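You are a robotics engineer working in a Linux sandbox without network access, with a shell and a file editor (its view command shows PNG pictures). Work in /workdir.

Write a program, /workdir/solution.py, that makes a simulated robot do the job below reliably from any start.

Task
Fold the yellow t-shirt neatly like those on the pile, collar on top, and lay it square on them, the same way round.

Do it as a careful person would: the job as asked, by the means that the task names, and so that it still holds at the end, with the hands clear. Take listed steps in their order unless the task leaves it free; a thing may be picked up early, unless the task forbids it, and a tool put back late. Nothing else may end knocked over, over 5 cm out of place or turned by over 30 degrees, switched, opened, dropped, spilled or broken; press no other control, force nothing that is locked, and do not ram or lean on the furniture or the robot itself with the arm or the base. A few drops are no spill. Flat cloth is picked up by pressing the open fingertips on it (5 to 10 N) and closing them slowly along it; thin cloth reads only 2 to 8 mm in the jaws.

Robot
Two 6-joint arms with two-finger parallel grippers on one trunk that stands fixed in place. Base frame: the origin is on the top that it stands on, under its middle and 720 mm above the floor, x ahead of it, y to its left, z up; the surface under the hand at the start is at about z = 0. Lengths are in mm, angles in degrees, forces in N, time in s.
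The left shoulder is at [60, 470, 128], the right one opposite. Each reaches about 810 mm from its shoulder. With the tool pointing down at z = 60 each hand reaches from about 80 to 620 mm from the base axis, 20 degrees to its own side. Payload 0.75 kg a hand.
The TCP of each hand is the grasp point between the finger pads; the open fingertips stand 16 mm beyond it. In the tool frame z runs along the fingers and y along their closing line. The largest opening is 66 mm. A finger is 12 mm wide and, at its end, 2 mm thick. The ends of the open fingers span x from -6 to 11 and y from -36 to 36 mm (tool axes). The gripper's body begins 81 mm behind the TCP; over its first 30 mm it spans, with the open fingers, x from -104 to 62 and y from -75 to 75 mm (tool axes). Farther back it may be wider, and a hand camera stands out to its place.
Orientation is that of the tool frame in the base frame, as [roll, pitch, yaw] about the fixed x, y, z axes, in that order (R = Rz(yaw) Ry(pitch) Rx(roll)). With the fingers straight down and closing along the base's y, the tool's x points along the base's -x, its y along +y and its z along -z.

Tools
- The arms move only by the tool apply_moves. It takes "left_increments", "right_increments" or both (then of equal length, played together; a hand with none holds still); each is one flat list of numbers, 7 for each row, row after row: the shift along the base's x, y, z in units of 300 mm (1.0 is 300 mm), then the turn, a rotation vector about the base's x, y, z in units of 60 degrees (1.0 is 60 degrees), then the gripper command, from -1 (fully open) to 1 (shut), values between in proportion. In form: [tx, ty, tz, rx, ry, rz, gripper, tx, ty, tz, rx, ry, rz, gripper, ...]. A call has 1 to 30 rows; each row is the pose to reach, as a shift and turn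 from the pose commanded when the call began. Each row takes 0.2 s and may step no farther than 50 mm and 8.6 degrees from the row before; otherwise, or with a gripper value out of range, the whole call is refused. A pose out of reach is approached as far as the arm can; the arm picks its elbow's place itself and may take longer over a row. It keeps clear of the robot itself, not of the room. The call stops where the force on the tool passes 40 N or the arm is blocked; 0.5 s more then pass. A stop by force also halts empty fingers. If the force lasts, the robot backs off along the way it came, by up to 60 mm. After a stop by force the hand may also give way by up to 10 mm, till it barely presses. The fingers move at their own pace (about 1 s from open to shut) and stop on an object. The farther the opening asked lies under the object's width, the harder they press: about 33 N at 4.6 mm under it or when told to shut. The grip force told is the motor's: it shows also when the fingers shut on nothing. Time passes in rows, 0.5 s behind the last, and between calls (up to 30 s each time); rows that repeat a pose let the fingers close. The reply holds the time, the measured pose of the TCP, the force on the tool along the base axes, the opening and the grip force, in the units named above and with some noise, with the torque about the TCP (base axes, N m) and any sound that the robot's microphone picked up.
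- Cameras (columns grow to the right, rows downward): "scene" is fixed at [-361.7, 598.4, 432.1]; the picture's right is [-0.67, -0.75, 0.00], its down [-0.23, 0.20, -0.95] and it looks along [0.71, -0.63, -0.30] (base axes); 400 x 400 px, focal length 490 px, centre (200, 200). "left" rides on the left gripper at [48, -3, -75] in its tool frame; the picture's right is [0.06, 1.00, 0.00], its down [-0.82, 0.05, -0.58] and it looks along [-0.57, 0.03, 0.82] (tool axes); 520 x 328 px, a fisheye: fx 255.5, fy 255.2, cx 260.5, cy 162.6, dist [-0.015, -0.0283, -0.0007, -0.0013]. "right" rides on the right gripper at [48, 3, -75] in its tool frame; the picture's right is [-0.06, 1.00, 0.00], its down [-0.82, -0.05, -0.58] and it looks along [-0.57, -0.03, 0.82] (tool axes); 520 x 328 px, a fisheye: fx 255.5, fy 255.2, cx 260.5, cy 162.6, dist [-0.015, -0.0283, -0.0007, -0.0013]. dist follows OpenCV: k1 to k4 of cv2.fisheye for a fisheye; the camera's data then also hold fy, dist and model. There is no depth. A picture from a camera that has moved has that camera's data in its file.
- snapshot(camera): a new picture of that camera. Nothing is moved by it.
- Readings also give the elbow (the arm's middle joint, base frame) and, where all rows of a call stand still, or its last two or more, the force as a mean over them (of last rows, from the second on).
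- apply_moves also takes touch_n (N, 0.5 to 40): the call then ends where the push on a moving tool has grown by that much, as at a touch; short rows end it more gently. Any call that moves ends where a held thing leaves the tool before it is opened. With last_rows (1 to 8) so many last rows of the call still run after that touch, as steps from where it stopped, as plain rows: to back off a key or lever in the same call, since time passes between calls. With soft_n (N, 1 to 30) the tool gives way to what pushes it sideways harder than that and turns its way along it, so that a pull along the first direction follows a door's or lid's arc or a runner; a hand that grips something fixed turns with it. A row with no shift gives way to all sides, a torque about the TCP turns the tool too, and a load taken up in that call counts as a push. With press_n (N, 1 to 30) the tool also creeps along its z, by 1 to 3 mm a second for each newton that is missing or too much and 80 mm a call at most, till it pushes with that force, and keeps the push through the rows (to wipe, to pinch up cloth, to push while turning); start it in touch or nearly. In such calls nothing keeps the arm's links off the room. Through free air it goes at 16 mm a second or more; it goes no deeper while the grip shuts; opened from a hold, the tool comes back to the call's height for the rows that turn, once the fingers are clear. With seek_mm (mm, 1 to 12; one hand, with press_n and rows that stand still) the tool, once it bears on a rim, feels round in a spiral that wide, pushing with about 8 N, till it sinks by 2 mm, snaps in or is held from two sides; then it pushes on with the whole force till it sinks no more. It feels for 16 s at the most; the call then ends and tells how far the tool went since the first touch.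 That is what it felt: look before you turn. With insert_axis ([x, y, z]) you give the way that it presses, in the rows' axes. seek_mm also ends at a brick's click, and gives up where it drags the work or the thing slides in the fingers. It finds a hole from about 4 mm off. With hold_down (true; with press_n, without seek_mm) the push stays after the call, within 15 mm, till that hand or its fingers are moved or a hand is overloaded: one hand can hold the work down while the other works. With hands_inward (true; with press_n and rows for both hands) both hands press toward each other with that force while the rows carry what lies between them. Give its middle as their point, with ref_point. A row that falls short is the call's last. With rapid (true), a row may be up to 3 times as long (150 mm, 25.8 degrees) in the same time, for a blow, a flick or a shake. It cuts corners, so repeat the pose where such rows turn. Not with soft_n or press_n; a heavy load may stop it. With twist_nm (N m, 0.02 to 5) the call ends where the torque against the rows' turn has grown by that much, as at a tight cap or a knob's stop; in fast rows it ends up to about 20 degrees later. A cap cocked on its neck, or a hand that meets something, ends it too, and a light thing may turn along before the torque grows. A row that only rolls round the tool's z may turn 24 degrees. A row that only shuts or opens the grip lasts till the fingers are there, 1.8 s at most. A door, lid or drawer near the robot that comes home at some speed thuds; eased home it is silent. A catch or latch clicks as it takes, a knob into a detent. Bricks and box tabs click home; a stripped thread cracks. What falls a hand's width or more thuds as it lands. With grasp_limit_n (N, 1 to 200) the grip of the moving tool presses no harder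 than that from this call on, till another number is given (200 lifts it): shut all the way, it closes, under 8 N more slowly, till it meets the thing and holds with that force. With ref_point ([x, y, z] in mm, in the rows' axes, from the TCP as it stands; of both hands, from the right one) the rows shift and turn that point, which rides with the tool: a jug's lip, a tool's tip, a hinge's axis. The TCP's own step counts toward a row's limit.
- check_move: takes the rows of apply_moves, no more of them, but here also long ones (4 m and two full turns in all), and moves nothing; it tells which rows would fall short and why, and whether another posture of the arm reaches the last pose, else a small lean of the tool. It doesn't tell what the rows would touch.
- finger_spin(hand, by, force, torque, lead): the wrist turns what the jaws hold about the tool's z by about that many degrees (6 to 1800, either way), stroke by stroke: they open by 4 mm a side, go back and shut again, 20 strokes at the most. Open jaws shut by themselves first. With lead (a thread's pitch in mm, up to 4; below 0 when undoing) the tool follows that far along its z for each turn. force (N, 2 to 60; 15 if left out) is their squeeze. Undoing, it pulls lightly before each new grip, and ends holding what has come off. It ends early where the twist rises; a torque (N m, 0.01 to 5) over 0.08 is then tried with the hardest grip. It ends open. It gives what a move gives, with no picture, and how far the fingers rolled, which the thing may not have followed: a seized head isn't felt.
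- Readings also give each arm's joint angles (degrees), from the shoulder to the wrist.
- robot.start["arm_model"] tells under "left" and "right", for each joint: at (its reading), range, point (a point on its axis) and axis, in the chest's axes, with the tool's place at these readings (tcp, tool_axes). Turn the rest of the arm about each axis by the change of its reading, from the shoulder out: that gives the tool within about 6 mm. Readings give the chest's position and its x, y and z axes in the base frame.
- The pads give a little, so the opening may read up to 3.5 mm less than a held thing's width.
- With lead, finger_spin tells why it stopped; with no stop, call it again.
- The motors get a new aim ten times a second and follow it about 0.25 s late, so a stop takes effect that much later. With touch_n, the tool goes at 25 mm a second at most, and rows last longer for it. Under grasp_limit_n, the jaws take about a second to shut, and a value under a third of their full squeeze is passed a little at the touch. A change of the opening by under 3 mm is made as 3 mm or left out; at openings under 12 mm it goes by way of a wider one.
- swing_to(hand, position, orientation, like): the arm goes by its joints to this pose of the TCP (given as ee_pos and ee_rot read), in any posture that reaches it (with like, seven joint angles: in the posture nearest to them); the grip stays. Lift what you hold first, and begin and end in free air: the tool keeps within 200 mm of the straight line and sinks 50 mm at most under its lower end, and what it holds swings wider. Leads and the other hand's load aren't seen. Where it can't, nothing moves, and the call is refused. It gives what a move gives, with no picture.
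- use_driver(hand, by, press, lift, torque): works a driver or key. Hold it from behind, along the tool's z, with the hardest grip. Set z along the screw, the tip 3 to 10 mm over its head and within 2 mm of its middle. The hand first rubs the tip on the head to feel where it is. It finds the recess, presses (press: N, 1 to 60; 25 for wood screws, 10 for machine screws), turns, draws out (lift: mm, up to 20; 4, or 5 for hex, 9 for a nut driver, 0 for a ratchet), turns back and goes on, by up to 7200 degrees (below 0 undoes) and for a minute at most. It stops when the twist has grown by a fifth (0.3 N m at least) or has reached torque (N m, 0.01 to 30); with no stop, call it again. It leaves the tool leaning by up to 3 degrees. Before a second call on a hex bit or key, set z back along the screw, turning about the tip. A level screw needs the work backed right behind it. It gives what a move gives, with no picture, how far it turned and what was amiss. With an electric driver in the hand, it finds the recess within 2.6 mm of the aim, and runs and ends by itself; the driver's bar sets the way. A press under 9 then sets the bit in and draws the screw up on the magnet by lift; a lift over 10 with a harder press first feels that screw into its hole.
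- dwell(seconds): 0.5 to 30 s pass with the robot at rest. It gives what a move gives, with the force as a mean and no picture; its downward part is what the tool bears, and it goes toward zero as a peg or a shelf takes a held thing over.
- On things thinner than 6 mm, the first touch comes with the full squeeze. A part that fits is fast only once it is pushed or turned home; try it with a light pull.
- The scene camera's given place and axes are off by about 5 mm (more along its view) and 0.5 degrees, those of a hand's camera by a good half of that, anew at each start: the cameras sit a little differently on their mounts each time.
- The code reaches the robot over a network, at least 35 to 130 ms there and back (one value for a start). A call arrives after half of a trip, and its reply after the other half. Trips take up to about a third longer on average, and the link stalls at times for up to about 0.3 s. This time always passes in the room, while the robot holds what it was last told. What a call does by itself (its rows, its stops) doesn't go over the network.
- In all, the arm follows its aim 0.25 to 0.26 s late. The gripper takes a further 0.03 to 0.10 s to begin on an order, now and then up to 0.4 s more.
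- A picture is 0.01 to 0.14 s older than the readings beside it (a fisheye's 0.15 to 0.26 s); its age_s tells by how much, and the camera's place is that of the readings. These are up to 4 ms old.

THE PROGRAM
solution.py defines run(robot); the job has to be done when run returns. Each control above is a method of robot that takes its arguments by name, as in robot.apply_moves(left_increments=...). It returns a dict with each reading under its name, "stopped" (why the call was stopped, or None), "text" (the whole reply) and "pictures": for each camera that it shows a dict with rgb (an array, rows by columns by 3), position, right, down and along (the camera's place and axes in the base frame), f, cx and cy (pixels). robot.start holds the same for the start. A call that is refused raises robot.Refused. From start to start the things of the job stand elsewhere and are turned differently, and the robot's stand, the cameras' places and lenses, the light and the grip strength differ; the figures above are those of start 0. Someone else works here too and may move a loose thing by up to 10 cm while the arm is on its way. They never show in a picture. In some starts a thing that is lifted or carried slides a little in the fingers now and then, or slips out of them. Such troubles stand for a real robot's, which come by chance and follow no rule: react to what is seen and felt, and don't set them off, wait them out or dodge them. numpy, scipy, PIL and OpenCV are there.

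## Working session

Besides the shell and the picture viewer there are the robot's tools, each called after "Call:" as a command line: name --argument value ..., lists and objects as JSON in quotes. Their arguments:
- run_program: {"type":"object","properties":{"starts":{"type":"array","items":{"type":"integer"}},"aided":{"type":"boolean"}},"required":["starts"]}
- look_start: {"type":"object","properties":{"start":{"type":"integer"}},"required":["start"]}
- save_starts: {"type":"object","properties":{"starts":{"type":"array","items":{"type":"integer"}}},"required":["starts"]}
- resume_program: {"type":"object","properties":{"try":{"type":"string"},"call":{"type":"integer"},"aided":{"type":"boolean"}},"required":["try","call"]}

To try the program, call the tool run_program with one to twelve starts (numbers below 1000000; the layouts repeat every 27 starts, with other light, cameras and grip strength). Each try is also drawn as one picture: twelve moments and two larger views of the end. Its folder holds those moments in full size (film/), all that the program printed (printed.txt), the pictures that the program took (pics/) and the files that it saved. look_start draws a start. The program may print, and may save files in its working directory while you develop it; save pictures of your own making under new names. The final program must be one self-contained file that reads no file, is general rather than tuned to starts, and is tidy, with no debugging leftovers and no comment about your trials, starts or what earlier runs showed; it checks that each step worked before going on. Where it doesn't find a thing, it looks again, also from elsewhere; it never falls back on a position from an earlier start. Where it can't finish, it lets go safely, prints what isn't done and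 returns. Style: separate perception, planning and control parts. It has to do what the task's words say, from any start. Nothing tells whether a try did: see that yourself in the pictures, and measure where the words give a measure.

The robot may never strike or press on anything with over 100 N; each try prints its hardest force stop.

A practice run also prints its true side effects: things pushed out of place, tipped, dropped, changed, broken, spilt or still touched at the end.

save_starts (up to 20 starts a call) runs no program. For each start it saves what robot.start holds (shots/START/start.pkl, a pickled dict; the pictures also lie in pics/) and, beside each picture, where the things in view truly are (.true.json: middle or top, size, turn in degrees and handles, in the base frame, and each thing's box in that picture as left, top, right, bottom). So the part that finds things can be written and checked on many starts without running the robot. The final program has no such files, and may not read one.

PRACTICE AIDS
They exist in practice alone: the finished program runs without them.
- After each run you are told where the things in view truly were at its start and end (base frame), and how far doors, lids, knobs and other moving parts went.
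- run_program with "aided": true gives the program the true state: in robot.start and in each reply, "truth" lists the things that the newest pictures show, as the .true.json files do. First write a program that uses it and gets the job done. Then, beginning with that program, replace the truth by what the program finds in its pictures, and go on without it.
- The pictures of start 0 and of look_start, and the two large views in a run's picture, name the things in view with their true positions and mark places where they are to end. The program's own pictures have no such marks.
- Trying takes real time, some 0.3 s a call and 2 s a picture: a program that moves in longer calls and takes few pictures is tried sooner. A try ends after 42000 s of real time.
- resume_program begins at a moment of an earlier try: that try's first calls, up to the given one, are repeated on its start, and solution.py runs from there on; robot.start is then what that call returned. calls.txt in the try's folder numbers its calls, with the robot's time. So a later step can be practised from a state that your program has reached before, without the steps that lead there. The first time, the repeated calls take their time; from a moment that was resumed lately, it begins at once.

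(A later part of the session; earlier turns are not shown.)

```bash
cd /workdir && for s in 5 7 8 9 11 12 13 14 16 18 19 20; do echo "== $s"; grep -v "shift" runs/024_start$s/log.txt | cut -c1-150 | awk '/^STEP/{printf "%s(%s) ", $2,$4; next} /^ fold/{next} {print}' ; echo; done
```

```text
== 5
pile [  52.7 -174.6  -12.8  181.   218. ] 38.0 placement (array([360.,  60.]), np.float64(110.0))
drag(54)   [57] t=88.5 real 18 l [ 17.6 307.3  19.6] F[ 2.7  1.1 21.4] w45.6 
  [58] t=90.6 real 86 l [ 13.2 306.2  19.6] F[-4.   0.4 23.1] w3.5 
  [60] t=95.1 real 165 l [248.3   1.8 526.4] F[-1.8  4.2 -6.6] w3.1 
  [62] t=99.7 real 143 l [508.  381.3  24. ] F[-1.3  0.   1.5] w3.1 
  [64] t=101.5 real 30 l [509.9 381.9  79.1] F[ 0.9 -0.2 -1.6] w46.4 
lay_by_ends(75)   [80] t=124.5 real 15 l [505.5 373.2  16.9] F[-1.2 -1.   7.1] w45.6 r [286.1 -15.4  16.3] F[ 0.9  0.  10.8] w46.0 
  [81] t=130.1 real 162 l [506.8 372.5  16.7] F[-0.8  0.4  5.8] w3.5 r [283.7 -14.5  16.1] F[-3.1 -4.1  7.6] w2.7 
  [83] t=134.0 real 110 l [154.8 292.6 358.8] F[ 1.7 -1.8  2.2] w3.5 r [ 165.5 -151.7  357.6] F[1.7 5.3 4. ] w2.7 
  [85] t=138.1 real 101 l [543.8 292.8  24.7] F[-4.5  1.2  0.4] w3.5 r [ 542.1 -153.3   20.5] F[-6.4 -4.2  0.5] w2.7 
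  [87] t=140.1 real 25 l [544.7 292.6  79.1] F[ 1.  -1.5 -1.6] w45.6 r [ 543.1 -152.7   76. ] F[-0.6  0.9 -1.9] w46.0 
lay_by_hem(98)   [103] t=163.2 real 17 l [229.1 231.9  19.8] F[-0.9  1.9 10.4] w45.2 r [221.5 -54.5  18.1] F[-0.7  0.1 12.3] w45.6 
  [104] t=164.4 real 37 l [239.8 218.   19.7] F[-3.9  4.2 16.2] w3.1 r [231.4 -42.3  18.2] F[-2.  -5.4 13.6] w2.7 
  [108] t=165.4 real 32 l [240.  217.8  19.7] F[-4.8  4.8 15.8] w3.1 r [231.4 -42.2  18.2] F[-2.9 -6.4 13.1] w2.7 
  [112] t=170.7 real 145 l [385.  348.5 444. ] F[-4.2  0.7 -6.1] w2.7 r [142.6 246.5 420.3] F[ -0.4 -10.1  -4.1] w2.7 
  [116] t=176.0 real 142 l [547.9 -56.4  21.5] F[-7.7  7.   2.5] w2.3 r [ 298.3 -162.7   22.4] F[ 2.9  4.5 -0.4] w2.7 
  [120] t=178.1 real 42 l [548.  -56.8  74. ] F[ 0.8  0.4 -2.6] w46.4 r [ 299.  -162.9   77.7] F[-0.5 -0.2 -2.1] w45.6 
fold_side(132)   [136] t=194.9 real 13 l [566.4 241.7  22.9] F[-1.  -0.6  6.2] w46.0 r [546.7 -94.3  16.8] F[5.1 3.2 9.7] w45.6 
  [137] t=196.1 real 26 l [555.5 237.7  22.7] F[ 5.2 -0.7  6.6] w2.7 r [533.7 -86.2  17.4] F[6.3 5.6 8.5] w1.6 
  [141] t=197.2 real 14 l [555.3 237.7  22.7] F[ 4.9 -1.3  7.2] w2.7 r [533.6 -86.3  17.4] F[7.  4.8 8.5] w1.6 
  [145] t=201.0 real 97 l [288.8 162.5  31.5] F[1.3 0.  2. ] w2.7 r [ 456.1 -121.3   30.6] F[0.1 0.6 1.6] w1.6 
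  [149] t=203.2 real 45 l [288.  161.3  84.9] F[ 0.5  0.8 -1.6] w46.0 r [ 457.  -120.6   83.3] F[-0.1  0.7 -1.4] w46.0 
fold_side(162)   [167] t=227.6 real 22 l [114.4  95.5  20.7] F[-0.5  1.6 16.6] w46.0 r [ 313.1 -171.7   17.8] F[ 0.4 -0.9  8.4] w45.6 
  [168] t=229.3 real 65 l [131.1  97.   20.9] F[-0.1 -2.2 13.2] w3.1 r [ 320.8 -156.4   17.6] F[-3.2 -4.9 11.9] w2.3 
  [172] t=230.4 real 38 l [131.1  97.1  20.9] F[ 0.4 -2.6 14.7] w3.1 r [ 320.9 -156.3   17.6] F[-3.1 -5.5 11.1] w2.3 
  [176] t=234.2 real 121 l [352.8 177.4  32.6] F[ 0.4 -1.   1.5] w2.7 r [ 375.7 -148.6   32.1] F[0.3 0.1 1.5] w2.3 
  [180] t=236.3 real 48 l [352.3 177.6  84.9] F[ 0.3 -0.5 -2.8] w45.6 r [ 374.7 -149.8   84. ] F[-0.3  0.9 -1.8] w45.2 
fold_half(193) VARIANT half (10.0, 20.0, 50.0, 0.0)
 strip [363.3  55.5 106.2 193.2 434.1]
  [198] t=262.2 real 31 l [378.3 262.5  21.3] F[-1.5 -0.7  9. ] w45.2 r [228.  211.   24.3] F[0.9 4.3 6.6] w46.0 
  [199] t=263.4 real 48 l [385.6 249.8  21.2] F[-4.2  3.7 13.4] w2.0 r [238.  201.6  24.3] F[2.4 8.5 7.5] w3.1 
  [203] t=264.4 real 30 l [385.5 249.8  21.3] F[-3.1  4.1 11.8] w2.0 r [237.9 201.3  24.3] F[1.5 9.4 7.1] w3.1 
  [207] t=266.9 real 88 l [377.  252.2 224.4] F[ 0.6 -0.2 -3.1] w2.0 r [230.7 194.7 206.7] F[-0.4 -3.3 -2.5] w2.7 
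  [211] t=270.3 real 128 l [455.2   1.8  36.3] F[ 1.4 -2.1  2. ] w2.0 r [297.6 -46.8  31.3] F[0.6 0.7 1.8] w2.7 
  [215] t=273.0 real 85 l [468.5 -43.7  87.1] F[ 0.6 -1.4 -1.9] w45.6 r [314.9 -96.1  86.4] F[ 1.  -0.6 -2.6] w46.0 
lay_on_pile(228) VARIANT stack (45.0, 20.0, 40.0, 0.0)
 packet [367.6  39.4 -81.3 216.4 215. ]
  [232] t=301.1 real 37 l [474.2  -6.   37.4] F[ 0.   3.  10.8] w44.5 r [288.6 -40.   26. ] F[-2.5 -3.4 16.1] w46.0 
  [233] t=302.2 real 71 l [465.8  -6.   33.3] F[ 7.8 -4.3  7.3] w3.1 r [302.7 -35.6  20.8] F[-3.3 -4.2  6.6] w3.1 
  [237] t=303.3 real 51 l [465.6  -6.   33.3] F[ 8.3 -3.5  7.2] w3.1 r [302.9 -35.5  20.8] F[-3.2 -4.3  6. ] w3.1 
  [241] t=307.7 real 120 l [-30.7 -84.9 265.7] F[ 0.2  9.6 -3.2] w2.7 r [ -58.4 -223.1  262.2] F[-0.3  2.1  0.5] w3.1 
  [245] t=310.5 real 90 l [ 127.2 -124.4   78.6] F[-1.6  0.4  2.7] w2.7 r [ 103.7 -262.2   73.7] F[-0.1  0.6  1.4] w3.1 
  [249] t=313.0 real 85 l [138.8 -86.4 132. ] F[-0.5 -0.8 -2. ] w45.6 r [  99.7 -296.8  127.7] F[ 0.4 -1.7 -2.1] w46.4 
on the pile: [-41.3  -9.8] [102.3 207.5 279.5   3.1]

== 7
pile [ 103.3 -238.6   -2.6  179.9  218.9] 38.0 placement (array([376.,  84.]), np.float64(117.5))
drag(54)   [57] t=72.8 real 12 l [176.2 113.5  19.6] F[-0.5  0.5  9.1] w45.9 
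  [58] t=78.3 real 229 l [176.1 113.1  19. ] F[-1.7 -1.   9.6] w5.3 
  [60] t=82.7 real 149 l [244.2  -1.3 532.6] F[-2.4  5.4 -8.1] w3.4 
  [62] t=87.1 real 120 l [560.3 341.5  25.4] F[-6.3  1.8  0.9] w3.4 
  [64] t=89.4 real 49 l [562.  342.7  78.8] F[ 0.8  0.1 -2. ] w45.4 
lay_by_ends(87)   [91] t=122.1 real 18 l [561.4 337.4  18.2] F[ 1.8 -0.5  1.4] w45.4 r [416.2 -21.8  18.3] F[ 1.   0.  11.1] w45.1 
  [92] t=127.7 real 172 l [560.9 337.6  16. ] F[-1.5  0.3  3.1] w3.4 r [419.6 -21.8  17.8] F[3.3 5.2 8.6] w4.2 
  [94] t=131.5 real 101 l [200.  265.2 361.6] F[ 1.6 -3.3  3.4] w3.4 r [ 208.9 -139.4  358.4] F[3.5 5.5 4.9] w2.8 
  [96] t=135.5 real 104 l [584.9 257.3  25.1] F[-8.3  3.  -0.2] w3.4 r [ 581.4 -139.7   18.6] F[-9.3 -4.9 -0.9] w2.5 
  [98] t=137.5 real 60 l [584.3 257.9  77.8] F[ 0.3 -1.3 -2.5] w45.9 r [ 583.2 -141.    69.8] F[ 4.8  2.3 -1.2] w45.6 
lay_by_hem(109)   [114] t=160.6 real 16 l [271.9 144.4  19.7] F[0.1 0.2 4.5] w45.9 r [ 320.3 -146.9   19.5] F[ 0.9 -0.7  9.2] w45.1 
  [115] t=162.3 real 63 l [284.8 133.4  19.4] F[-2.4  5.5  8.8] w4.2 r [ 331.4 -132.3   19.6] F[-3.4 -4.7 12.6] w4.2 
  [119] t=163.2 real 29 l [284.9 133.3  19.4] F[-2.2  4.1  8.7] w4.2 r [ 331.4 -132.3   19.6] F[-4.  -4.1 11.4] w4.2 
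  [123] t=168.5 real 140 l [366.5 374.2 445.5] F[ 3.7 -1.4  6.1] w3.1 r [146.  233.5 411.5] F[ -0.7 -10.8  -4.3] w3.9 
  [127] t=173.4 real 116 l [565.  -19.1  23.5] F[-9.3  7.   0.5] w3.1 r [ 340.7 -157.    23.2] F[ 4.4  5.3 -1.3] w3.9 
  [131] t=176.5 real 81 l [566.6 -19.8  75.8] F[-1.7  0.4 -2.7] w46.2 r [ 338.1 -159.8   77.3] F[-0.9 -0.1 -3.9] w45.4 
fold_side(143)   [147] t=192.9 real 17 l [475.6 273.9  20.1] F[-0.3 -0.4  6.5] w46.2 r [578.7 -53.8  17.4] F[0.9 0.8 8.3] w46.2 
  [148] t=194.1 real 33 l [463.6 271.1  19.8] F[ 6.4 -1.3  8.2] w3.9 r [566.4 -47.8  17.1] F[7.5 3.2 9.8] w2.8 
  [152] t=195.0 real 28 l [463.1 271.2  20.1] F[ 3.9 -1.4  7.3] w3.9 r [566.3 -47.8  17.2] F[6.9 3.6 8.9] w2.8 
  [156] t=198.5 real 137 l [328.2 213.2  36.9] F[1.  0.  2.3] w3.9 r [481.6 -96.9  27.2] F[ 1.6 -0.2  2.7] w2.8 
  [160] t=200.4 real 64 l [325.9 215.2  87.8] F[-0.9  1.3 -2.1] w45.9 r [480.8 -98.   82. ] F[-7.  -5.6 -1.2] w46.2 
fold_side(173)   [177] t=221.8 real 22 l [151.2 119.8  21. ] F[-0.1  0.5 10.8] w45.9 r [ 350.6 -160.7   19.5] F[ 1.1 -0.7  8.2] w45.6 
  [178] t=223.1 real 43 l [164.6 122.3  21.2] F[-0.7 -2.9 10.1] w3.9 r [ 355.1 -144.9   19.3] F[-4.1 -5.3 13.9] w3.4 
  [182] t=224.0 real 38 l [164.6 122.4  21.2] F[-1.6 -4.   9.8] w3.9 r [ 355.5 -144.2   19.3] F[-3.8 -6.2 15.3] w3.4 
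  [186] t=227.3 real 105 l [292.4 191.9  31.8] F[ 0.5 -1.9  1.1] w3.9 r [ 423.5 -118.    28.6] F[-5.7 -4.5  0.6] w3.1 
  [190] t=229.6 real 70 l [292.7 193.7  85.8] F[-1.  -0.1 -1.5] w45.4 r [ 425.3 -117.3   82.7] F[ 0.6  0.  -2.6] w45.6 
fold_half(203) VARIANT half (3.0, 20.0, 50.0, 0.0)
 strip [377.9  80.4 115.9 187.6 433.5]
  [208] t=251.9 real 27 l [354.8 287.   20.9] F[-0.3  0.1  4.6] w45.9 r [233.6 209.7  20.5] F[-0.1 -2.   5.5] w45.9 
  [209] t=253.1 real 48 l [362.2 275.1  19.9] F[-3.3  4.8  7.9] w2.5 r [243.8 200.8  20.4] F[ 2.  11.   8.5] w3.9 
  [213] t=254.0 real 36 l [362.3 274.9  19.9] F[-3.   3.7  7.6] w2.5 r [243.9 200.7  20.5] F[0.  5.9 7.1] w3.9 
  [217] t=256.3 real 84 l [357.6 275.3 223.4] F[-0.4  0.5 -2.4] w2.2 r [237.7 197.4 204.9] F[-2.4 -8.9 -3. ] w3.9 
  [221] t=259.6 real 95 l [474.   27.3  42.7] F[-0.1 -0.8  2.7] w2.2 r [344.9 -42.6  27.5] F[1.  1.1 2.9] w3.9 
  [225] t=266.3 real 259 l [496.3 -14.6  90.3] F[ 7.6 -8.   0.9] w46.2 r [366.1 -86.5  81.1] F[ 0.   0.5 -3. ] w46.2 
lay_on_pile(238) VARIANT stack (80.0, 20.0, 20.0, -20.0)
 packet [387.9  71.7 -69.5 218.5 209.2]
  [242] t=291.7 real 16 l [473.1  78.2  26.2] F[ 3.4 -2.  11.5] w44.8 r [313.2   0.2  24.4] F[-2.9 -3.3 14.6] w46.5 
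  [243] t=292.9 real 44 l [466.1  78.5  23.4] F[ 8.1 -3.   8.5] w4.8 r [326.7   7.2  19.1] F[-4.1 -5.9  7.2] w3.4 
  [247] t=293.8 real 30 l [465.9  78.5  23.4] F[ 9.6 -3.8  8.5] w4.8 r [326.8   7.4  19.1] F[-3.7 -5.7  5.3] w3.4 
  [251] t=297.9 real 143 l [  -9.5 -157.3  218.4] F[ 0.4 10.1 -4. ] w4.5 r [   3.6 -313.8  222.2] F[-0.4  1.5  1.5] w3.4 
  [255] t=300.2 real 76 l [ 110.5 -166.5   74.3] F[-0.5 -0.9  2.7] w4.5 r [ 125.2 -317.5   78.8] F[-1.4 -3.2 -1. ] w3.4 
  [259] t=302.3 real 74 l [ 113.3 -166.6  126. ] F[-0.3  0.7 -3.2] w46.2 r [ 125.9 -322.5  128.3] F[ 0.8 -0.3 -2. ] w46.2 
on the pile: [-26.3 -20.3] [114.9 206.4 271.9   2.8]

== 8
pile [ 148.3 -245.1    0.7  180.6  217.3] 38.0 placement (array([376.,  84.]), np.float64(117.5))
drag(54)   [57] t=74.5 real 11 l [179.5 136.5  18. ] F[0.  0.6 9.8] w46.2 
  [58] t=76.4 real 55 l [178.2 134.6  17.6] F[ 0.2 -1.9 11.1] w3.4 
  [60] t=80.7 real 164 l [260.2   0.8 526.5] F[-1.2  4.3 -6.8] w3.1 
  [62] t=85.1 real 148 l [563.8 347.4  20.2] F[-6.8  1.8  0.6] w3.1 
  [64] t=87.0 real 34 l [565.3 348.7  74. ] F[-0.3 -0.2 -2. ] w45.6 
lay_by_ends(87)   [91] t=120.7 real 19 l [564.6 342.   16.5] F[-0.2  0.6  5.2] w45.6 r [297.8  11.3  16.6] F[0.3 1.5 1.4] w45.9 
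  [92] t=122.6 real 53 l [566.  340.   15.8] F[ 1.4 -0.9  3.3] w3.4 r [297.   10.8  14.6] F[1.7 2.3 5.2] w2.7 
  [94] t=126.7 real 124 l [208.5 285.7 358.9] F[ 2.1 -3.   2.9] w3.4 r [ 214.  -148.7  360.6] F[2.  5.4 4.6] w2.7 
  [96] t=131.0 real 132 l [588.9 284.2  19.8] F[-8.8  2.6  0.8] w3.4 r [ 593.3 -149.2   20.6] F[-2.6 -0.1  0.6] w2.7 
  [98] t=132.9 real 50 l [589.7 285.1  73.8] F[-0.5 -0.2 -2.1] w45.9 r [ 592.8 -149.4   75.7] F[ 7.8  5.  -0.4] w45.6 
lay_by_hem(109)   [114] t=155.9 real 14 l [303.1 143.4  17.9] F[-0.9  0.1 13.2] w45.6 r [ 338.5 -132.3   17.9] F[0.4 1.2 2.7] w45.6 
  [115] t=157.0 real 31 l [314.5 132.7  17.9] F[-4.7  4.1 13.1] w2.7 r [ 348.4 -119.3   17.2] F[-3.2 -5.4  7. ] w3.1 
  [119] t=158.0 real 23 l [314.6 132.6  17.9] F[-3.5  5.1 13.8] w2.7 r [ 348.4 -119.1   17.2] F[-3.8 -5.2  6.4] w3.1 
  [123] t=163.4 real 154 l [368.1 380.  442. ] F[ 3.4 -1.4  4.7] w2.4 r [140.6 243.1 424. ] F[ -0.3 -10.8  -5.2] w3.1 
  [127] t=168.4 real 137 l [571.6 -13.9  19. ] F[-7.4  8.   2. ] w2.4 r [ 350.1 -137.1   23. ] F[ 3.7  5.2 -1.6] w2.7 
  [131] t=170.8 real 59 l [572.3 -13.7  69.3] F[ 8.8 -7.5 -0.5] w46.6 r [ 350.4 -138.6   78.2] F[-1.2 -0.7 -1.7] w45.9 
fold_side(143)   [147] t=188.0 real 17 l [493.7 283.7  19.1] F[ 0.5  0.4 15. ] w46.2 r [593.2 -41.3  19.6] F[2.7 1.9 4.8] w45.9 
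  [148] t=189.2 real 39 l [483.6 277.8  19.2] F[ 6.1 -1.7 11.1] w3.7 r [581.2 -38.3  19.9] F[6.9 5.9 7.1] w2.4 
  [152] t=190.2 real 24 l [483.4 277.9  19.2] F[ 5.5 -1.1 11.1] w3.7 r [581.  -38.4  19.9] F[4.4 1.9 7.9] w2.4 
  [156] t=193.7 real 101 l [321.1 207.4  29.9] F[ 1.2 -0.8  2.5] w3.7 r [501.5 -82.1  29.4] F[2.  1.3 1.7] w2.0 
  [160] t=196.0 real 51 l [320.8 206.9  83.9] F[ 1.   0.3 -3.2] w45.9 r [503.4 -81.7  84.4] F[-7.3 -5.8 -0.8] w45.9 
fold_side(173)   [177] t=217.6 real 16 l [145.   62.8  18.3] F[ 0.6  0.  14.5] w45.9 r [ 362.7 -150.6   17.7] F[0.2 0.1 3.9] w45.9 
  [178] t=219.3 real 69 l [161.4  69.1  18.3] F[ 0.3 -3.1 11.8] w3.1 r [ 367.1 -134.7   17. ] F[-2.6 -5.8  8.5] w3.1 
  [182] t=220.3 real 30 l [161.4  69.1  18.3] F[ 0.8 -3.2 13.4] w3.1 r [ 367.1 -134.5   17. ] F[-3.9 -5.4  6.7] w3.1 
  [186] t=223.8 real 125 l [350.6 185.7  30.1] F[ 0.2 -0.5  2.9] w3.1 r [ 437.4 -100.    30.9] F[-4.5 -2.7  0.4] w3.1 
  [190] t=226.2 real 73 l [351.9 186.6  82.2] F[-0.4  0.1 -2.7] w45.6 r [ 438.6 -101.9   83.8] F[-0.7  0.  -2.5] w45.6 
fold_half(203) VARIANT half (3.0, 20.0, 50.0, 0.0)
 strip [375.6  77.  121.1 178.3 436.1]
  [208] t=249.0 real 20 l [339.8 283.3  19. ] F[-1.   0.4 11.7] w45.2 r [204.5 207.1  21. ] F[0.1 2.3 4.1] w45.6 
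  [209] t=250.2 real 45 l [349.3 270.2  18.7] F[-4.3  4.3 14.5] w3.4 r [208.5 196.8  20.4] F[1.  8.8 6. ] w2.7 
  [213] t=251.2 real 27 l [349.4 270.   18.7] F[-4.   4.4 14.7] w3.4 r [208.6 196.5  20.4] F[-0.4  9.7  6. ] w2.7 
  [217] t=253.5 real 81 l [344.2 276.4 222.7] F[ 1.6  0.6 -2.8] w3.1 r [208.4 193.2 217. ] F[-0.1 -0.5 -3.8] w2.7 
  [221] t=256.9 real 114 l [483.3  38.7  34.2] F[ 2.8 -3.   1.8] w3.1 r [350.3 -32.6  35.4] F[-0.3  0.9  1. ] w2.7 
  [225] t=259.3 real 86 l [507.8  -1.4  85.9] F[-7.4  7.6 -0.8] w46.2 r [376.4 -75.1  87.4] F[-0.6 -0.3 -2.4] w45.9 
lay_on_pile(238) VARIANT stack (60.0, 20.0, 20.0, 0.0)
 packet [384.6  65.7 -64.2 179.9 209.7]
  [242] t=281.4 real 23 l [480.   61.3  21.9] F[ 2.4 -0.8 12.1] w45.2 r [332.6  -5.4  23. ] F[-1.3 -1.1  7.1] w46.2 
  [243] t=282.6 real 57 l [482.3  68.8  14. ] F[11.9 -2.9  5. ] w0.0 r [343.1   3.6  20.6] F[-3.4 -6.4  4.9] w3.4 
  [247] t=283.6 real 49 l [481.9  68.7  14. ] F[10.6 -2.3  5.8] w0.0 r [343.5   4.   20.7] F[-3.3 -5.   4.5] w3.4 
SETBACK the fingers caught no cloth
  [251] t=286.0 real 115 l [471.6  50.1  80.2] F[ 6.8 -5.7  0.2] w45.9 r [350.3  11.9  83.9] F[ 2.1  5.7 -0.1] w45.6 
lay_on_pile(264)  packet [377.9  64.9 -67.2 171.8 210.2]
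  [268] t=315.4 real 21 l [463.3  55.2  21.6] F[ 1.2  0.5 11.3] w45.2 r [346.7  -3.3  22.8] F[-0.7 -5.5 13.2] w45.9 
  [269] t=316.6 real 49 l [456.8  54.2  20. ] F[ 8.2 -3.3  9.6] w6.5 r [357.5   8.   19.8] F[-4.2 -5.1  7.1] w3.4 
  [273] t=317.6 real 39 l [456.2  54.2  19.9] F[ 8.1 -3.9  8.9] w6.5 r [357.7   8.2  19.8] F[-4.2 -4.4  6.9] w3.4 
  [277] t=321.8 real 172 l [  39.4 -188.5  230.3] F[ 0.4  7.5 -1.9] w5.8 r [  49.2 -278.5  246.7] F[-0.6  2.   3. ] w3.4 
  [281] t=324.5 real 103 l [ 180.3 -185.7   67. ] F[-0.5  0.8  2.8] w5.8 r [ 199.6 -282.1   75.3] F[-0.7  0.2  2.4] w3.4 
  [285] t=326.8 real 61 l [ 185.  -186.7  118.7] F[ 0.5  0.3 -3.5] w45.9 r [ 198.3 -284.1  129.4] F[-1.4  0.1 -2.6] w45.9 
on the pile: [-13.7 -13.7] [-103.3  215.6  174.5   15.4]

== 9
pile [ 155.9 -218.3   -9.5  180.3  220.3] 38.0 placement (array([384.,  84.]), np.float64(117.5))
drag(54)   [57] t=80.5 real 27 l [157.5 305.1  16.2] F[-0.6 -1.  12.5] w46.1 
  [58] t=86.0 real 311 l [156.8 305.8  15.7] F[-1.4 -2.2 13.5] w5.4 
  [60] t=91.8 real 247 l [254.9   4.4 527.8] F[-1.4  3.3 -4.1] w2.9 
  [62] t=96.2 real 131 l [562.9 345.   24.3] F[-6.6  0.4  0.5] w2.9 
  [64] t=98.0 real 32 l [563.4 344.5  79.3] F[ 0.3 -1.2 -2.3] w45.8 
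lay_by_ends(87)   [91] t=130.9 real 15 l [559.5 333.7  19.4] F[0.4 0.4 2.1] w45.8 r [314.6 -13.4  17.6] F[-0.4  0.   2.3] w46.1 
  [92] t=136.5 real 129 l [560.9 332.3  17.1] F[ 3.8 -1.4  3.5] w3.2 r [313.2 -15.   14.5] F[-0.7  1.9  6. ] w3.8 
< truncated lines 155-464 >
...7  27.5] F[-2.6  1.4  6.6] w45.5 r [344.  -19.6  25.4] F[-3.3 -6.3 16.5] w46.4 
  [225] t=296.5 real 43 l [478.5  62.2  19.9] F[ 9.  -4.   5.1] w0.0 r [356.1  -5.3  23. ] F[-4.2 -5.5 10.3] w4.8 
  [229] t=297.7 real 34 l [478.4  62.2  19.9] F[ 8.1 -3.9  5.6] w0.0 r [356.3  -5.1  23. ] F[-4.3 -5.5  8.5] w4.8 
SETBACK the fingers caught no cloth
  [233] t=300.0 real 69 l [476.3  51.2  85.3] F[ 8.2 -6.6  0.7] w46.0 r [363.6  -1.4  74.5] F[ 0.9  2.3 -2.1] w45.5 
lay_on_pile(246)  packet [392.2  53.4 -60.2 171.5 204.8]
  [251] t=324.9 real 24 l [483.5  50.6  27.7] F[ 1.8 -1.9 11. ] w45.3 r [357.5 -25.3  26. ] F[ -6.4 -13.9  23.4] w46.6 
  [252] t=326.1 real 42 l [488.1  52.7  27.9] F[-8.3  5.2  0.4] w3.3 r [360.5 -21.7  24.7] F[4.8 5.9 2.1] w4.0 stopped in row 3 (right hand): the forc
SETBACK stopped in row 3 (right hand): the force on the tool passed its limit at 40 N (the readings are from after the stop); the commanded pose is no
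  [256] t=328.9 real 75 l [498.9  49.3  94.7] F[ 7.3 -5.1 -1.1] w45.8 r [365.2 -16.2  90. ] F[ 3.6  4.1 -0.2] w45.8 
lay_on_pile(271)  packet [388.7  51.9 -60.7 179.9 211.7]
SETBACK the hands cannot reach the shirt as it lies
lay_on_pile(281)  packet [388.7  52.4 -61.4 181.9 210.4]
SETBACK the hands cannot reach the shirt as it lies
lay_on_pile(291)  packet [389.2  52.4 -61.4 181.1 209.8]
SETBACK the hands cannot reach the shirt as it lies
lay_on_pile(301)  packet [388.4  52.7 -60.6 179.8 210.6]
SETBACK the hands cannot reach the shirt as it lies

== 18
pile [ 138.1 -213.7    8.1  179.9  220. ] 38.0 placement (array([376.,  84.]), np.float64(117.5))
drag(42)   [45] t=62.9 real 9 l [188.3 167.8  15.9] F[-1.4  3.  16.3] w45.6 
  [46] t=68.5 real 129 l [188.1 167.2  15.7] F[-1.8  4.4 16.2] w5.0 
  [48] t=73.0 real 164 l [254.3   2.3 523.7] F[-2.   4.9 -8.4] w2.4 
  [50] t=77.4 real 141 l [556.3 345.9  20.4] F[-6.  0.  0.] w2.4 
  [52] t=79.4 real 44 l [558.5 346.4  76.7] F[ 0.4 -0.1 -2.8] w45.6 
lay_by_ends(75)   [79] t=113.4 real 18 l [552.7 335.2  16.5] F[-0.4  0.6  6.7] w45.4 r [351.  -21.8  13.4] F[-1.1 -0.7 13.3] w45.4 
  [80] t=119.0 real 154 l [553.9 332.6  16.3] F[ 2.9 -0.3  5.9] w2.9 r [353.4 -21.4  13.1] F[-1.  -1.4 10. ] w3.6 
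  [82] t=122.8 real 109 l [202.7 280.  357.3] F[ 2.9 -1.9  2.5] w2.9 r [ 211.1 -142.7  356.6] F[2.9 5.2 4.8] w1.9 
  [84] t=126.9 real 109 l [582.8 275.2  20.4] F[-9.1  2.7  0.1] w2.9 r [ 581.2 -142.6   16.2] F[-9.3 -6.2  0.1] w1.9 
  [86] t=128.9 real 40 l [581.2 275.7  72.8] F[-0.3  0.6 -2.3] w46.6 r [ 581.9 -142.9   69.8] F[-0.1  0.4 -2.3] w46.1 
lay_by_hem(97)   [102] t=152.3 real 17 l [273.5 144.8  17.7] F[-0.8  1.7 10. ] w45.8 r [ 329.8 -139.5   16. ] F[ 0.   0.7 14.2] w45.6 
  [103] t=154.2 real 59 l [286.1 132.8  17.8] F[-2.   2.3 10.2] w3.6 r [ 338.6 -127.6   16.1] F[-2.7 -6.1 11.3] w3.1 
  [107] t=155.1 real 32 l [286.2 132.7  17.8] F[-1.4  2.2  9.5] w3.6 r [ 338.6 -127.4   16.1] F[-2.9 -5.4 12.3] w3.1 
  [111] t=160.5 real 130 l [358.  373.7 440.7] F[ 3.9 -1.7  5.8] w3.4 r [137.2 241.4 410.3] F[  0.1 -10.7  -3.6] w3.1 
  [115] t=165.5 real 121 l [562.2 -19.2  17.7] F[-8.2  8.7  2.4] w3.4 r [ 347.3 -150.8   20.3] F[ 4.2  4.6 -1.7] w3.4 
  [119] t=167.5 real 40 l [563.3 -19.   69.1] F[ 8.7 -7.9  0. ] w46.3 r [ 347.8 -151.4   74.8] F[-0.6  0.6 -2.5] w45.8 
drag(132)   [135] t=186.3 real 10 l [122.6  85.4  15.9] F[ 0.7  2.2 11. ] w45.4 
  [136] t=191.9 real 100 l [122.4  84.2  15.6] F[0.4 1.3 6.6] w2.9 
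  [138] t=197.6 real 127 l [251.6   2.3 522.7] F[-2.7  5.6 -6. ] w2.4 
  [140] t=202.0 real 131 l [555.9 346.3  19.3] F[-6.7  0.2  0.4] w2.4 
  [142] t=203.8 real 51 l [561.3 345.5  74.5] F[ 0.1 -0.2 -2.3] w46.3 
lay_by_ends(165)   [169] t=237.2 real 20 l [553.9 335.2  16.8] F[ 1.  -0.3  2. ] w46.1 r [242.5 -22.5  15.6] F[0.7 1.3 1.9] w45.8 
  [170] t=239.0 real 60 l [553.5 334.7  16.2] F[-2.5  1.   3.7] w2.4 r [242.7 -22.5  14.8] F[0.6 0.1 2.9] w3.1 
  [172] t=242.8 real 117 l [201.4 289.  359.3] F[ 1.8 -2.8  3.2] w2.4 r [ 205.3 -154.4  356.8] F[2.  5.6 4.4] w2.9 
  [174] t=246.9 real 115 l [581.8 285.5  20.9] F[-9.1  2.4 -1.4] w2.4 r [ 578.4 -151.8   16.7] F[-9.5 -5.9  0.8] w2.9 
  [176] t=248.8 real 50 l [581.3 286.3  75.8] F[ 0.  -1.3 -3. ] w45.8 r [ 579.3 -155.1   71.4] F[9.6 5.7 0. ] w45.6 
lay_by_ends(187)   [192] t=271.6 real 14 l [583.2 283.4  16.5] F[ 1.2 -0.5  5.6] w45.4 r [287.2 -40.9  14.2] F[0.  0.  8.8] w45.8 
  [193] t=272.9 real 43 l [585.  280.4  16. ] F[ 3.2 -1.1  5.4] w2.6 r [291.7 -42.2  14.3] F[ 1.9  0.8 11.2] w2.9 
  [195] t=276.8 real 144 l [195.3 292.  358.2] F[ 2.1 -2.5  3.6] w2.6 r [ 208.1 -156.1  357.3] F[3.  6.  3.9] w2.9 
  [197] t=281.1 real 239 l [577.  286.4  20.7] F[-8.7  3.3  1. ] w2.6 r [ 578.2 -153.6   16.5] F[-3.4 -2.3  0. ] w2.9 
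  [199] t=283.2 real 63 l [576.7 288.   76.3] F[ 1.7 -1.4 -2.1] w45.8 r [ 577.7 -155.1   72. ] F[9.8 6.6 1.4] w45.6 

== 19
pile [  79.5 -211.2    2.8  182.1  221.1] 35.0 placement (array([376.,  84.]), np.float64(117.5))
drag(42)   [45] t=63.1 real 12 l [185.7 235.2  18.4] F[-0.1  1.   9. ] w46.0 
  [46] t=65.1 real 37 l [183.9 233.6  18.1] F[ 0.5 -0.8  7.7] w3.0 
  [48] t=69.6 real 135 l [255.8   3.4 530.4] F[-3.1  4.6 -6.6] w2.9 
  [50] t=74.0 real 147 l [565.7 345.8  22.9] F[-6.6  1.5  0.8] w2.9 
  [52] t=75.8 real 36 l [567.9 345.6  75.9] F[ 1.  -0.2 -2.5] w45.4 
lay_by_ends(75)   [79] t=109.8 real 17 l [568.8 334.8  17.3] F[0.5 0.4 8.2] w45.4 r [300.4  15.4  14.6] F[1.  2.7 9.5] w46.0 
  [80] t=115.3 real 151 l [570.6 332.4  16.9] F[ 2.5 -1.   6.3] w3.2 r [301.3  14.4  14.6] F[-0.6  0.   7.2] w4.2 
  [82] t=119.3 real 130 l [203.4 279.6 358.3] F[ 3.  -2.2  2.9] w3.0 r [ 211.6 -141.2  356.4] F[2.6 4.8 4.4] w2.5 
  [84] t=123.3 real 126 l [592.1 282.   22.1] F[-8.6  1.9 -0.3] w3.0 r [ 591.  -145.9   18.4] F[-8.9 -6.1  0.1] w2.5 
  [86] t=125.3 real 50 l [591.2 283.   76.7] F[-0.8 -0.3 -2.2] w45.4 r [ 591.  -146.5   73.8] F[9.1 5.8 0.4] w46.0 
lay_by_hem(97)   [102] t=148.4 real 13 l [288.1 156.6  18.9] F[0.  0.6 7.9] w45.2 r [ 327.5 -129.5   17.4] F[-0.4 -1.1  8.6] w45.6 
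  [103] t=149.7 real 34 l [301.  144.3  18.7] F[-3.8  4.4 12.2] w2.5 r [ 338.2 -116.    17.2] F[-3.4 -5.4  9.8] w2.7 
  [107] t=150.7 real 21 l [301.1 144.2  18.7] F[-1.6  3.2 10.4] w2.5 r [ 338.2 -115.8   17.2] F[-3.4 -4.9 10.2] w2.7 
  [111] t=156.1 real 137 l [370.5 376.3 443. ] F[ 5.2 -1.5  6. ] w2.5 r [137.  237.4 422.2] F[-1.6 -9.  -4.2] w2.5 
  [115] t=161.0 real 125 l [581.3 -12.7  25.7] F[-8.5  7.3  1.5] w2.3 r [ 344.  -143.1   21.2] F[ 3.1  4.6 -1.5] w2.5 
  [119] t=163.2 real 46 l [578.7  -9.   72.9] F[10.8 -8.8 -0.7] w46.0 r [ 343.9 -144.    75.7] F[-0.3 -0.1 -2.8] w45.6 
fold_side(132)   [136] t=184.1 real 20 l [495.4 279.5  20.4] F[ 0.2 -0.6  8.7] w46.2 r [595.6 -41.   21.2] F[-6.4 -3.4  7.6] w45.8 
  [137] t=185.2 real 35 l [484.1 275.3  20.5] F[ 6.  -1.4  8.7] w3.6 r [583.4 -35.6  21.3] F[6.8 5.5 8.3] w2.1 
  [141] t=186.3 real 27 l [483.8 275.4  20.5] F[ 6.1 -2.3  8.1] w3.6 r [583.3 -35.6  21.3] F[6.5 6.2 7.5] w2.1 
  [145] t=189.9 real 98 l [331.3 211.4  31.1] F[0.7 0.1 2. ] w3.6 r [495.3 -83.6  29.4] F[ 0.5 -0.5  1.9] w1.9 
  [149] t=191.8 real 47 l [330.5 209.8  83.1] F[-0.5  0.6 -2.9] w45.8 r [495.7 -81.1  82.4] F[-6.3 -5.8 -0.8] w46.2 
fold_side(162)   [166] t=213.6 real 15 l [133.8  79.7  18.3] F[-0.4  0.2 12.1] w45.8 r [ 361.9 -146.7   17.4] F[ 0.6 -1.4  8.6] w45.8 
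  [167] t=215.4 real 66 l [147.   82.8  18.5] F[-0.8 -3.6 10.1] w2.3 r [ 367.7 -127.9   17.4] F[-0.9 -1.4 10.7] w3.2 
  [171] t=216.4 real 34 l [147.   82.8  18.5] F[-0.4 -3.7 11.7] w2.3 r [ 367.7 -127.9   17.4] F[ 0.2 -1.  10.9] w3.2 
  [175] t=220.2 real 146 l [366.3 189.9  31.4] F[-0.1 -2.   1.5] w2.3 r [ 420.9 -114.6   29.2] F[-2.7 -2.5  0.7] w3.0 
  [179] t=226.4 real 208 l [368.  189.8  83.5] F[ 0.3 -1.3 -2.9] w46.4 r [ 421.8 -114.9   83.6] F[ 0.3  0.6 -2.4] w46.2 
fold_half(192) VARIANT half (14.0, 28.0, 60.0, 0.0)
 strip [384.6  77.8 116.7 177.6 438.7]
  [196] t=247.1 real 34 l [374.2 264.2  21.2] F[0.  0.4 7.6] w45.8 r [239.4 216.1  20.4] F[ 0.1 -0.9  5.7] w46.2 
  [197] t=248.7 real 73 l [383.3 251.8  20.9] F[-4.9  3.8 11. ] w3.6 r [249.9 206.6  20.5] F[1.7 8.4 6.9] w3.6 
  [201] t=249.7 real 34 l [383.4 251.7  21. ] F[-4.3  2.8 11. ] w3.6 r [250.  206.5  20.5] F[1.7 8.1 6.2] w3.6 
  [205] t=252.3 real 96 l [377.  253.5 223.1] F[ 0.7  0.  -3. ] w3.6 r [241.6 204.3 214.7] F[ -2.2 -11.9  -3.7] w3.4 
  [209] t=255.7 real 116 l [483.6  43.   34.7] F[ 1.  -1.4  2.5] w3.6 r [363.1 -26.8  34.9] F[-1.5  0.   3.6] w3.6 
  [213] t=258.4 real 110 l [511.3  -4.3  85.9] F[-6.7  7.6 -1.2] w45.4 r [390.5 -79.4  86.2] F[-0.4 -0.2 -2.8] w46.0 
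lay_on_pile(225) VARIANT stack (60.0, 20.0, 20.0, 0.0)
 packet [389.8  75.5 -66.8 188.9 219.6]
  [229] t=276.8 real 39 l [497.1  59.3  31.8] F[ 3.6  1.4 10.6] w45.2 r [337.2   0.9  23. ] F[-0.7 -1.9 11.6] w46.2 
  [230] t=278.0 real 65 l [481.3  55.8  24.2] F[ 8.4 -4.5  5.1] w0.0 r [350.2  11.1  21.3] F[-4.4 -5.4  7.4] w5.9 
  [234] t=279.0 real 30 l [481.2  55.8  24.2] F[ 7.6 -4.2  5.4] w0.0 r [350.4  11.2  21.4] F[-4.1 -5.   7.3] w5.9 
SETBACK the fingers caught no cloth
  [238] t=281.1 real 45 l [480.3  46.7  88.4] F[ 7.3 -4.8 -0.5] w46.5 r [357.3  15.5  80.6] F[ 2.2  5.5 -0.9] w46.0 
lay_on_pile(251)  packet [388.3  79.8 -63.7 183.3 219.7]
SETBACK the hands cannot reach the shirt as it lies
lay_on_pile(261)  packet [388.6  79.3 -63.7 183.3 218.5]
SETBACK the hands cannot reach the shirt as it lies
lay_on_pile(271)  packet [385.1  76.4 -66.8 184.7 219.1]
SETBACK the hands cannot reach the shirt as it lies
lay_on_pile(281)  packet [388.5  79.3 -63.7 183.2 218.7]
SETBACK the hands cannot reach the shirt as it lies
lay_on_pile(291)  packet [388.9  79.4 -63.7 183.9 218.5]
SETBACK the hands cannot reach the shirt as it lies

== 20
pile [ 105.8 -215.8  -15.6  179.9  218.5] 38.0 placement (array([376.,  84.]), np.float64(117.5))
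drag(54)   [57] t=87.4 real 14 l [ 56.  279.5  17.6] F[ 0.   3.4 19.5] w45.6 
  [58] t=89.4 real 87 l [ 54.8 276.5  17.4] F[-2.8 -1.  17.7] w3.4 
  [60] t=94.4 real 179 l [254.7   2.8 526.6] F[-2.3  4.7 -7. ] w3.2 
  [62] t=98.8 real 135 l [562.7 349.   20.1] F[-6.2  0.3  0.1] w3.2 
  [64] t=101.5 real 54 l [565.  350.8  72.9] F[-0.4 -1.  -1.7] w45.8 
lay_by_ends(87)   [91] t=135.4 real 14 l [563.4 340.8  16.4] F[ 2.3 -0.4  8.9] w45.2 r [381.7  11.7  17.9] F[3.5 4.9 9.8] w46.2 
  [92] t=137.4 real 60 l [564.4 336.7  16.7] F[ 4.3 -1.5  7.6] w3.1 r [379.1  12.9  18. ] F[-1.1  0.4  6.9] w3.1 
  [94] t=141.3 real 133 l [202.7 260.6 356.1] F[ 1.3 -3.1  3.2] w3.0 r [ 205.6 -120.8  358.8] F[2.1 6.4 4.6] w3.1 
  [96] t=145.3 real 113 l [586.6 263.8  18.9] F[-8.7  3.2  0.2] w3.0 r [ 586.2 -121.9   22.6] F[-9.  -4.8 -0.3] w3.0 
  [98] t=148.0 real 49 l [588.3 264.4  73.9] F[ 0.5  0.3 -3.1] w46.3 r [ 586.8 -122.3   72.1] F[ 0.5  0.5 -1.5] w45.7 
lay_by_hem(109)   [114] t=171.2 real 17 l [258.6 208.8  18.1] F[-0.2  1.  12.6] w45.6 r [267.6 -73.9  18.9] F[-0.2 -0.5  5.7] w45.5 
  [115] t=172.4 real 37 l [268.6 196.5  18.2] F[-3.7  5.4 16. ] w3.1 r [275.9 -60.1  18.8] F[-2.9 -4.9  9.2] w3.0 
  [119] t=173.4 real 30 l [269.4 195.7  18. ] F[-3.5  4.8 17.2] w3.1 r [276.1 -59.7  18.8] F[-3.5 -5.2  8.5] w3.0 
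  [123] t=178.7 real 134 l [369.3 380.8 440.6] F[-5.   0.2 -7.2] w3.0 r [137.6 238.4 431. ] F[-1.2 -9.5 -4.4] w3.0 
  [127] t=183.7 real 144 l [577.1  -7.4  19.8] F[-7.2  7.2  1.9] w3.0 r [ 347.  -137.3   24.1] F[ 2.6  5.  -1.9] w2.9 
  [131] t=186.6 real 65 l [578.   -7.8  69.7] F[ 8.9 -6.8  0.3] w45.8 r [ 347.8 -138.2   78.2] F[-0.6 -0.2 -2.3] w46.2 
fold_side(143)   [147] t=203.6 real 17 l [464.1 289.3  19.6] F[-0.7  0.1 17. ] w46.1 r [585.  -33.8  19.2] F[1.9 0.5 3.4] w46.0 
  [148] t=204.7 real 31 l [454.8 281.4  19.6] F[ 6.1 -1.8 12.4] w3.5 r [568.5 -29.5  19. ] F[6.6 5.6 7.3] w2.1 
  [152] t=205.8 real 24 l [454.6 281.4  19.6] F[ 5.9 -0.9 13.2] w3.5 r [568.4 -29.5  19. ] F[5.8 3.4 6.1] w2.1 
  [156] t=209.6 real 102 l [288.2 196.2  28.2] F[ 1.3 -0.7  2.4] w3.4 r [487.5 -81.6  31.5] F[ 0.6 -0.2  1.6] w1.9 
  [160] t=211.8 real 49 l [286.8 196.1  82.4] F[-0.4 -0.3 -2.6] w46.1 r [486.4 -80.1  86.9] F[-6.1 -6.3 -1.6] w46.4 
fold_side(173)   [177] t=231.1 real 19 l [107.8  51.3  17.4] F[ 0.2 -0.9 17.4] w46.2 r [ 356.9 -150.2   18.9] F[ 0.2 -0.9  8.8] w45.8 
  [178] t=232.8 real 65 l [120.9  58.2  17.7] F[ 0.6 -3.8 15.9] w3.1 r [ 360.8 -134.2   18.6] F[-3.4 -5.1 11.4] w3.5 
  [182] t=233.8 real 34 l [120.9  58.3  17.7] F[ 0.2 -4.5 16.1] w3.1 r [ 360.9 -134.1   18.6] F[-3.3 -4.7  8.9] w3.5 
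  [186] t=237.6 real 135 l [318.6 196.6  27.9] F[-0.4 -0.9  4.2] w3.1 r [ 416.8 -107.1   31.2] F[-4.2 -3.8  0.7] w3.4 
  [190] t=244.2 real 216 l [318.7 196.5  81.3] F[ 0.5  0.4 -2.2] w46.4 r [ 419.6 -107.9   87.2] F[-0.3 -0.1 -2.2] w45.7 
fold_half(203) VARIANT half (10.0, 20.0, 50.0, 0.0)
 strip [355.9  70.  125.  174.7 435. ]
  [208] t=266.5 real 21 l [306.3 265.7  20.3] F[-1.4  1.8 16.7] w45.5 r [174.4 192.8  23.7] F[-0.3 -1.   5.7] w45.9 
  [209] t=267.7 real 46 l [315.9 252.1  20.5] F[-4.4  4.9 17.9] w5.4 r [178.7 181.5  23.8] F[0.1 8.4 7.3] w2.1 
  [213] t=268.7 real 35 l [316.5 251.5  20.6] F[-4.9  5.7 18.4] w3.5 r [178.8 181.4  23.8] F[0.5 8.4 7. ] w2.1 
  [217] t=271.1 real 83 l [306.5 259.3 220.4] F[-0.1  0.5 -1.9] w3.1 r [179.7 177.2 218.4] F[-1.3  0.  -4.1] w2.0 
  [221] t=274.5 real 102 l [456.7  49.2  32.8] F[-0.2  0.   4.2] w3.1 r [339.8 -38.6  37.3] F[ 0.2 -0.5  2.3] w2.0 
  [225] t=277.5 real 155 l [486.4   7.8  85.1] F[ 2.5 -1.  -1.8] w45.5 r [368.8 -81.1  88.8] F[ 1.4  4.7 -1.7] w45.9 
lay_on_pile(238) VARIANT stack (45.0, 20.0, 40.0, 0.0)
 packet [382.1  44.8 -68.3 180.3 202.9]
  [242] t=302.4 real 18 l [484.4  30.9  27.1] F[-6.   8.  16.3] w44.0 r [325.3 -28.9  25. ] F[-0.6 -2.  11.2] w46.1 
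  [243] t=303.6 real 35 l [494.   39.7  19.3] F[13.2 -3.9  8.7] w0.0 r [338.3 -18.6  24.4] F[-3.9 -5.5  8.5] w4.4 
  [247] t=304.6 real 25 l [493.7  39.7  19.2] F[14.2 -4.1  8.4] w0.0 r [338.5 -18.4  24.4] F[-4.6 -4.7  7.4] w4.4 
SETBACK the fingers caught no cloth
  [251] t=306.8 real 63 l [475.1  20.7  72.1] F[ 2.7 -1.7 -1.9] w45.8 r [345.5 -15.3  79.3] F[ 2.2  3.4 -0.8] w46.5 
lay_on_pile(264)  packet [380.1  44.8 -67.7 163.9 204.6]
  [268] t=328.2 real 27 l [474.3  24.4  27. ] F[-6.8  8.1 12.4] w44.9 r [341.4 -31.6  26.4] F[-4.3 -5.6 15.1] w46.4 
  [269] t=329.4 real 55 l [466.4  16.9  21.9] F[ 7.2 -2.6  7.8] w3.3 r [353.8 -19.2  25.4] F[-4.2 -4.7  9.2] w5.4 
  [273] t=330.4 real 41 l [466.2  16.9  22. ] F[ 6.2 -3.5  8.1] w3.3 r [353.9 -19.1  25.4] F[-4.4 -4.6  9.6] w5.4 
  [277] t=334.4 real 136 l [  21.8 -140.1  244.8] F[-0.4 10.  -5.3] w3.2 r [  -9.  -230.7  252.6] F[-0.3  2.9  2.5] w5.0 
  [281] t=337.3 real 89 l [ 174.3 -179.7   65.8] F[-2.   8.5  0.9] w3.2 r [ 149.8 -269.1   77.7] F[-1.4  0.2  1.8] w5.0 
  [285] t=339.9 real 59 l [ 184.5 -144.5  121. ] F[ 0.   0.  -2.5] w45.8 r [ 140.7 -303.7  128.6] F[-0.2 -1.1 -1.5] w45.7 
on the pile: [  0.5 -12.9] [-77.8 201.8 186.7   0.3]
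```

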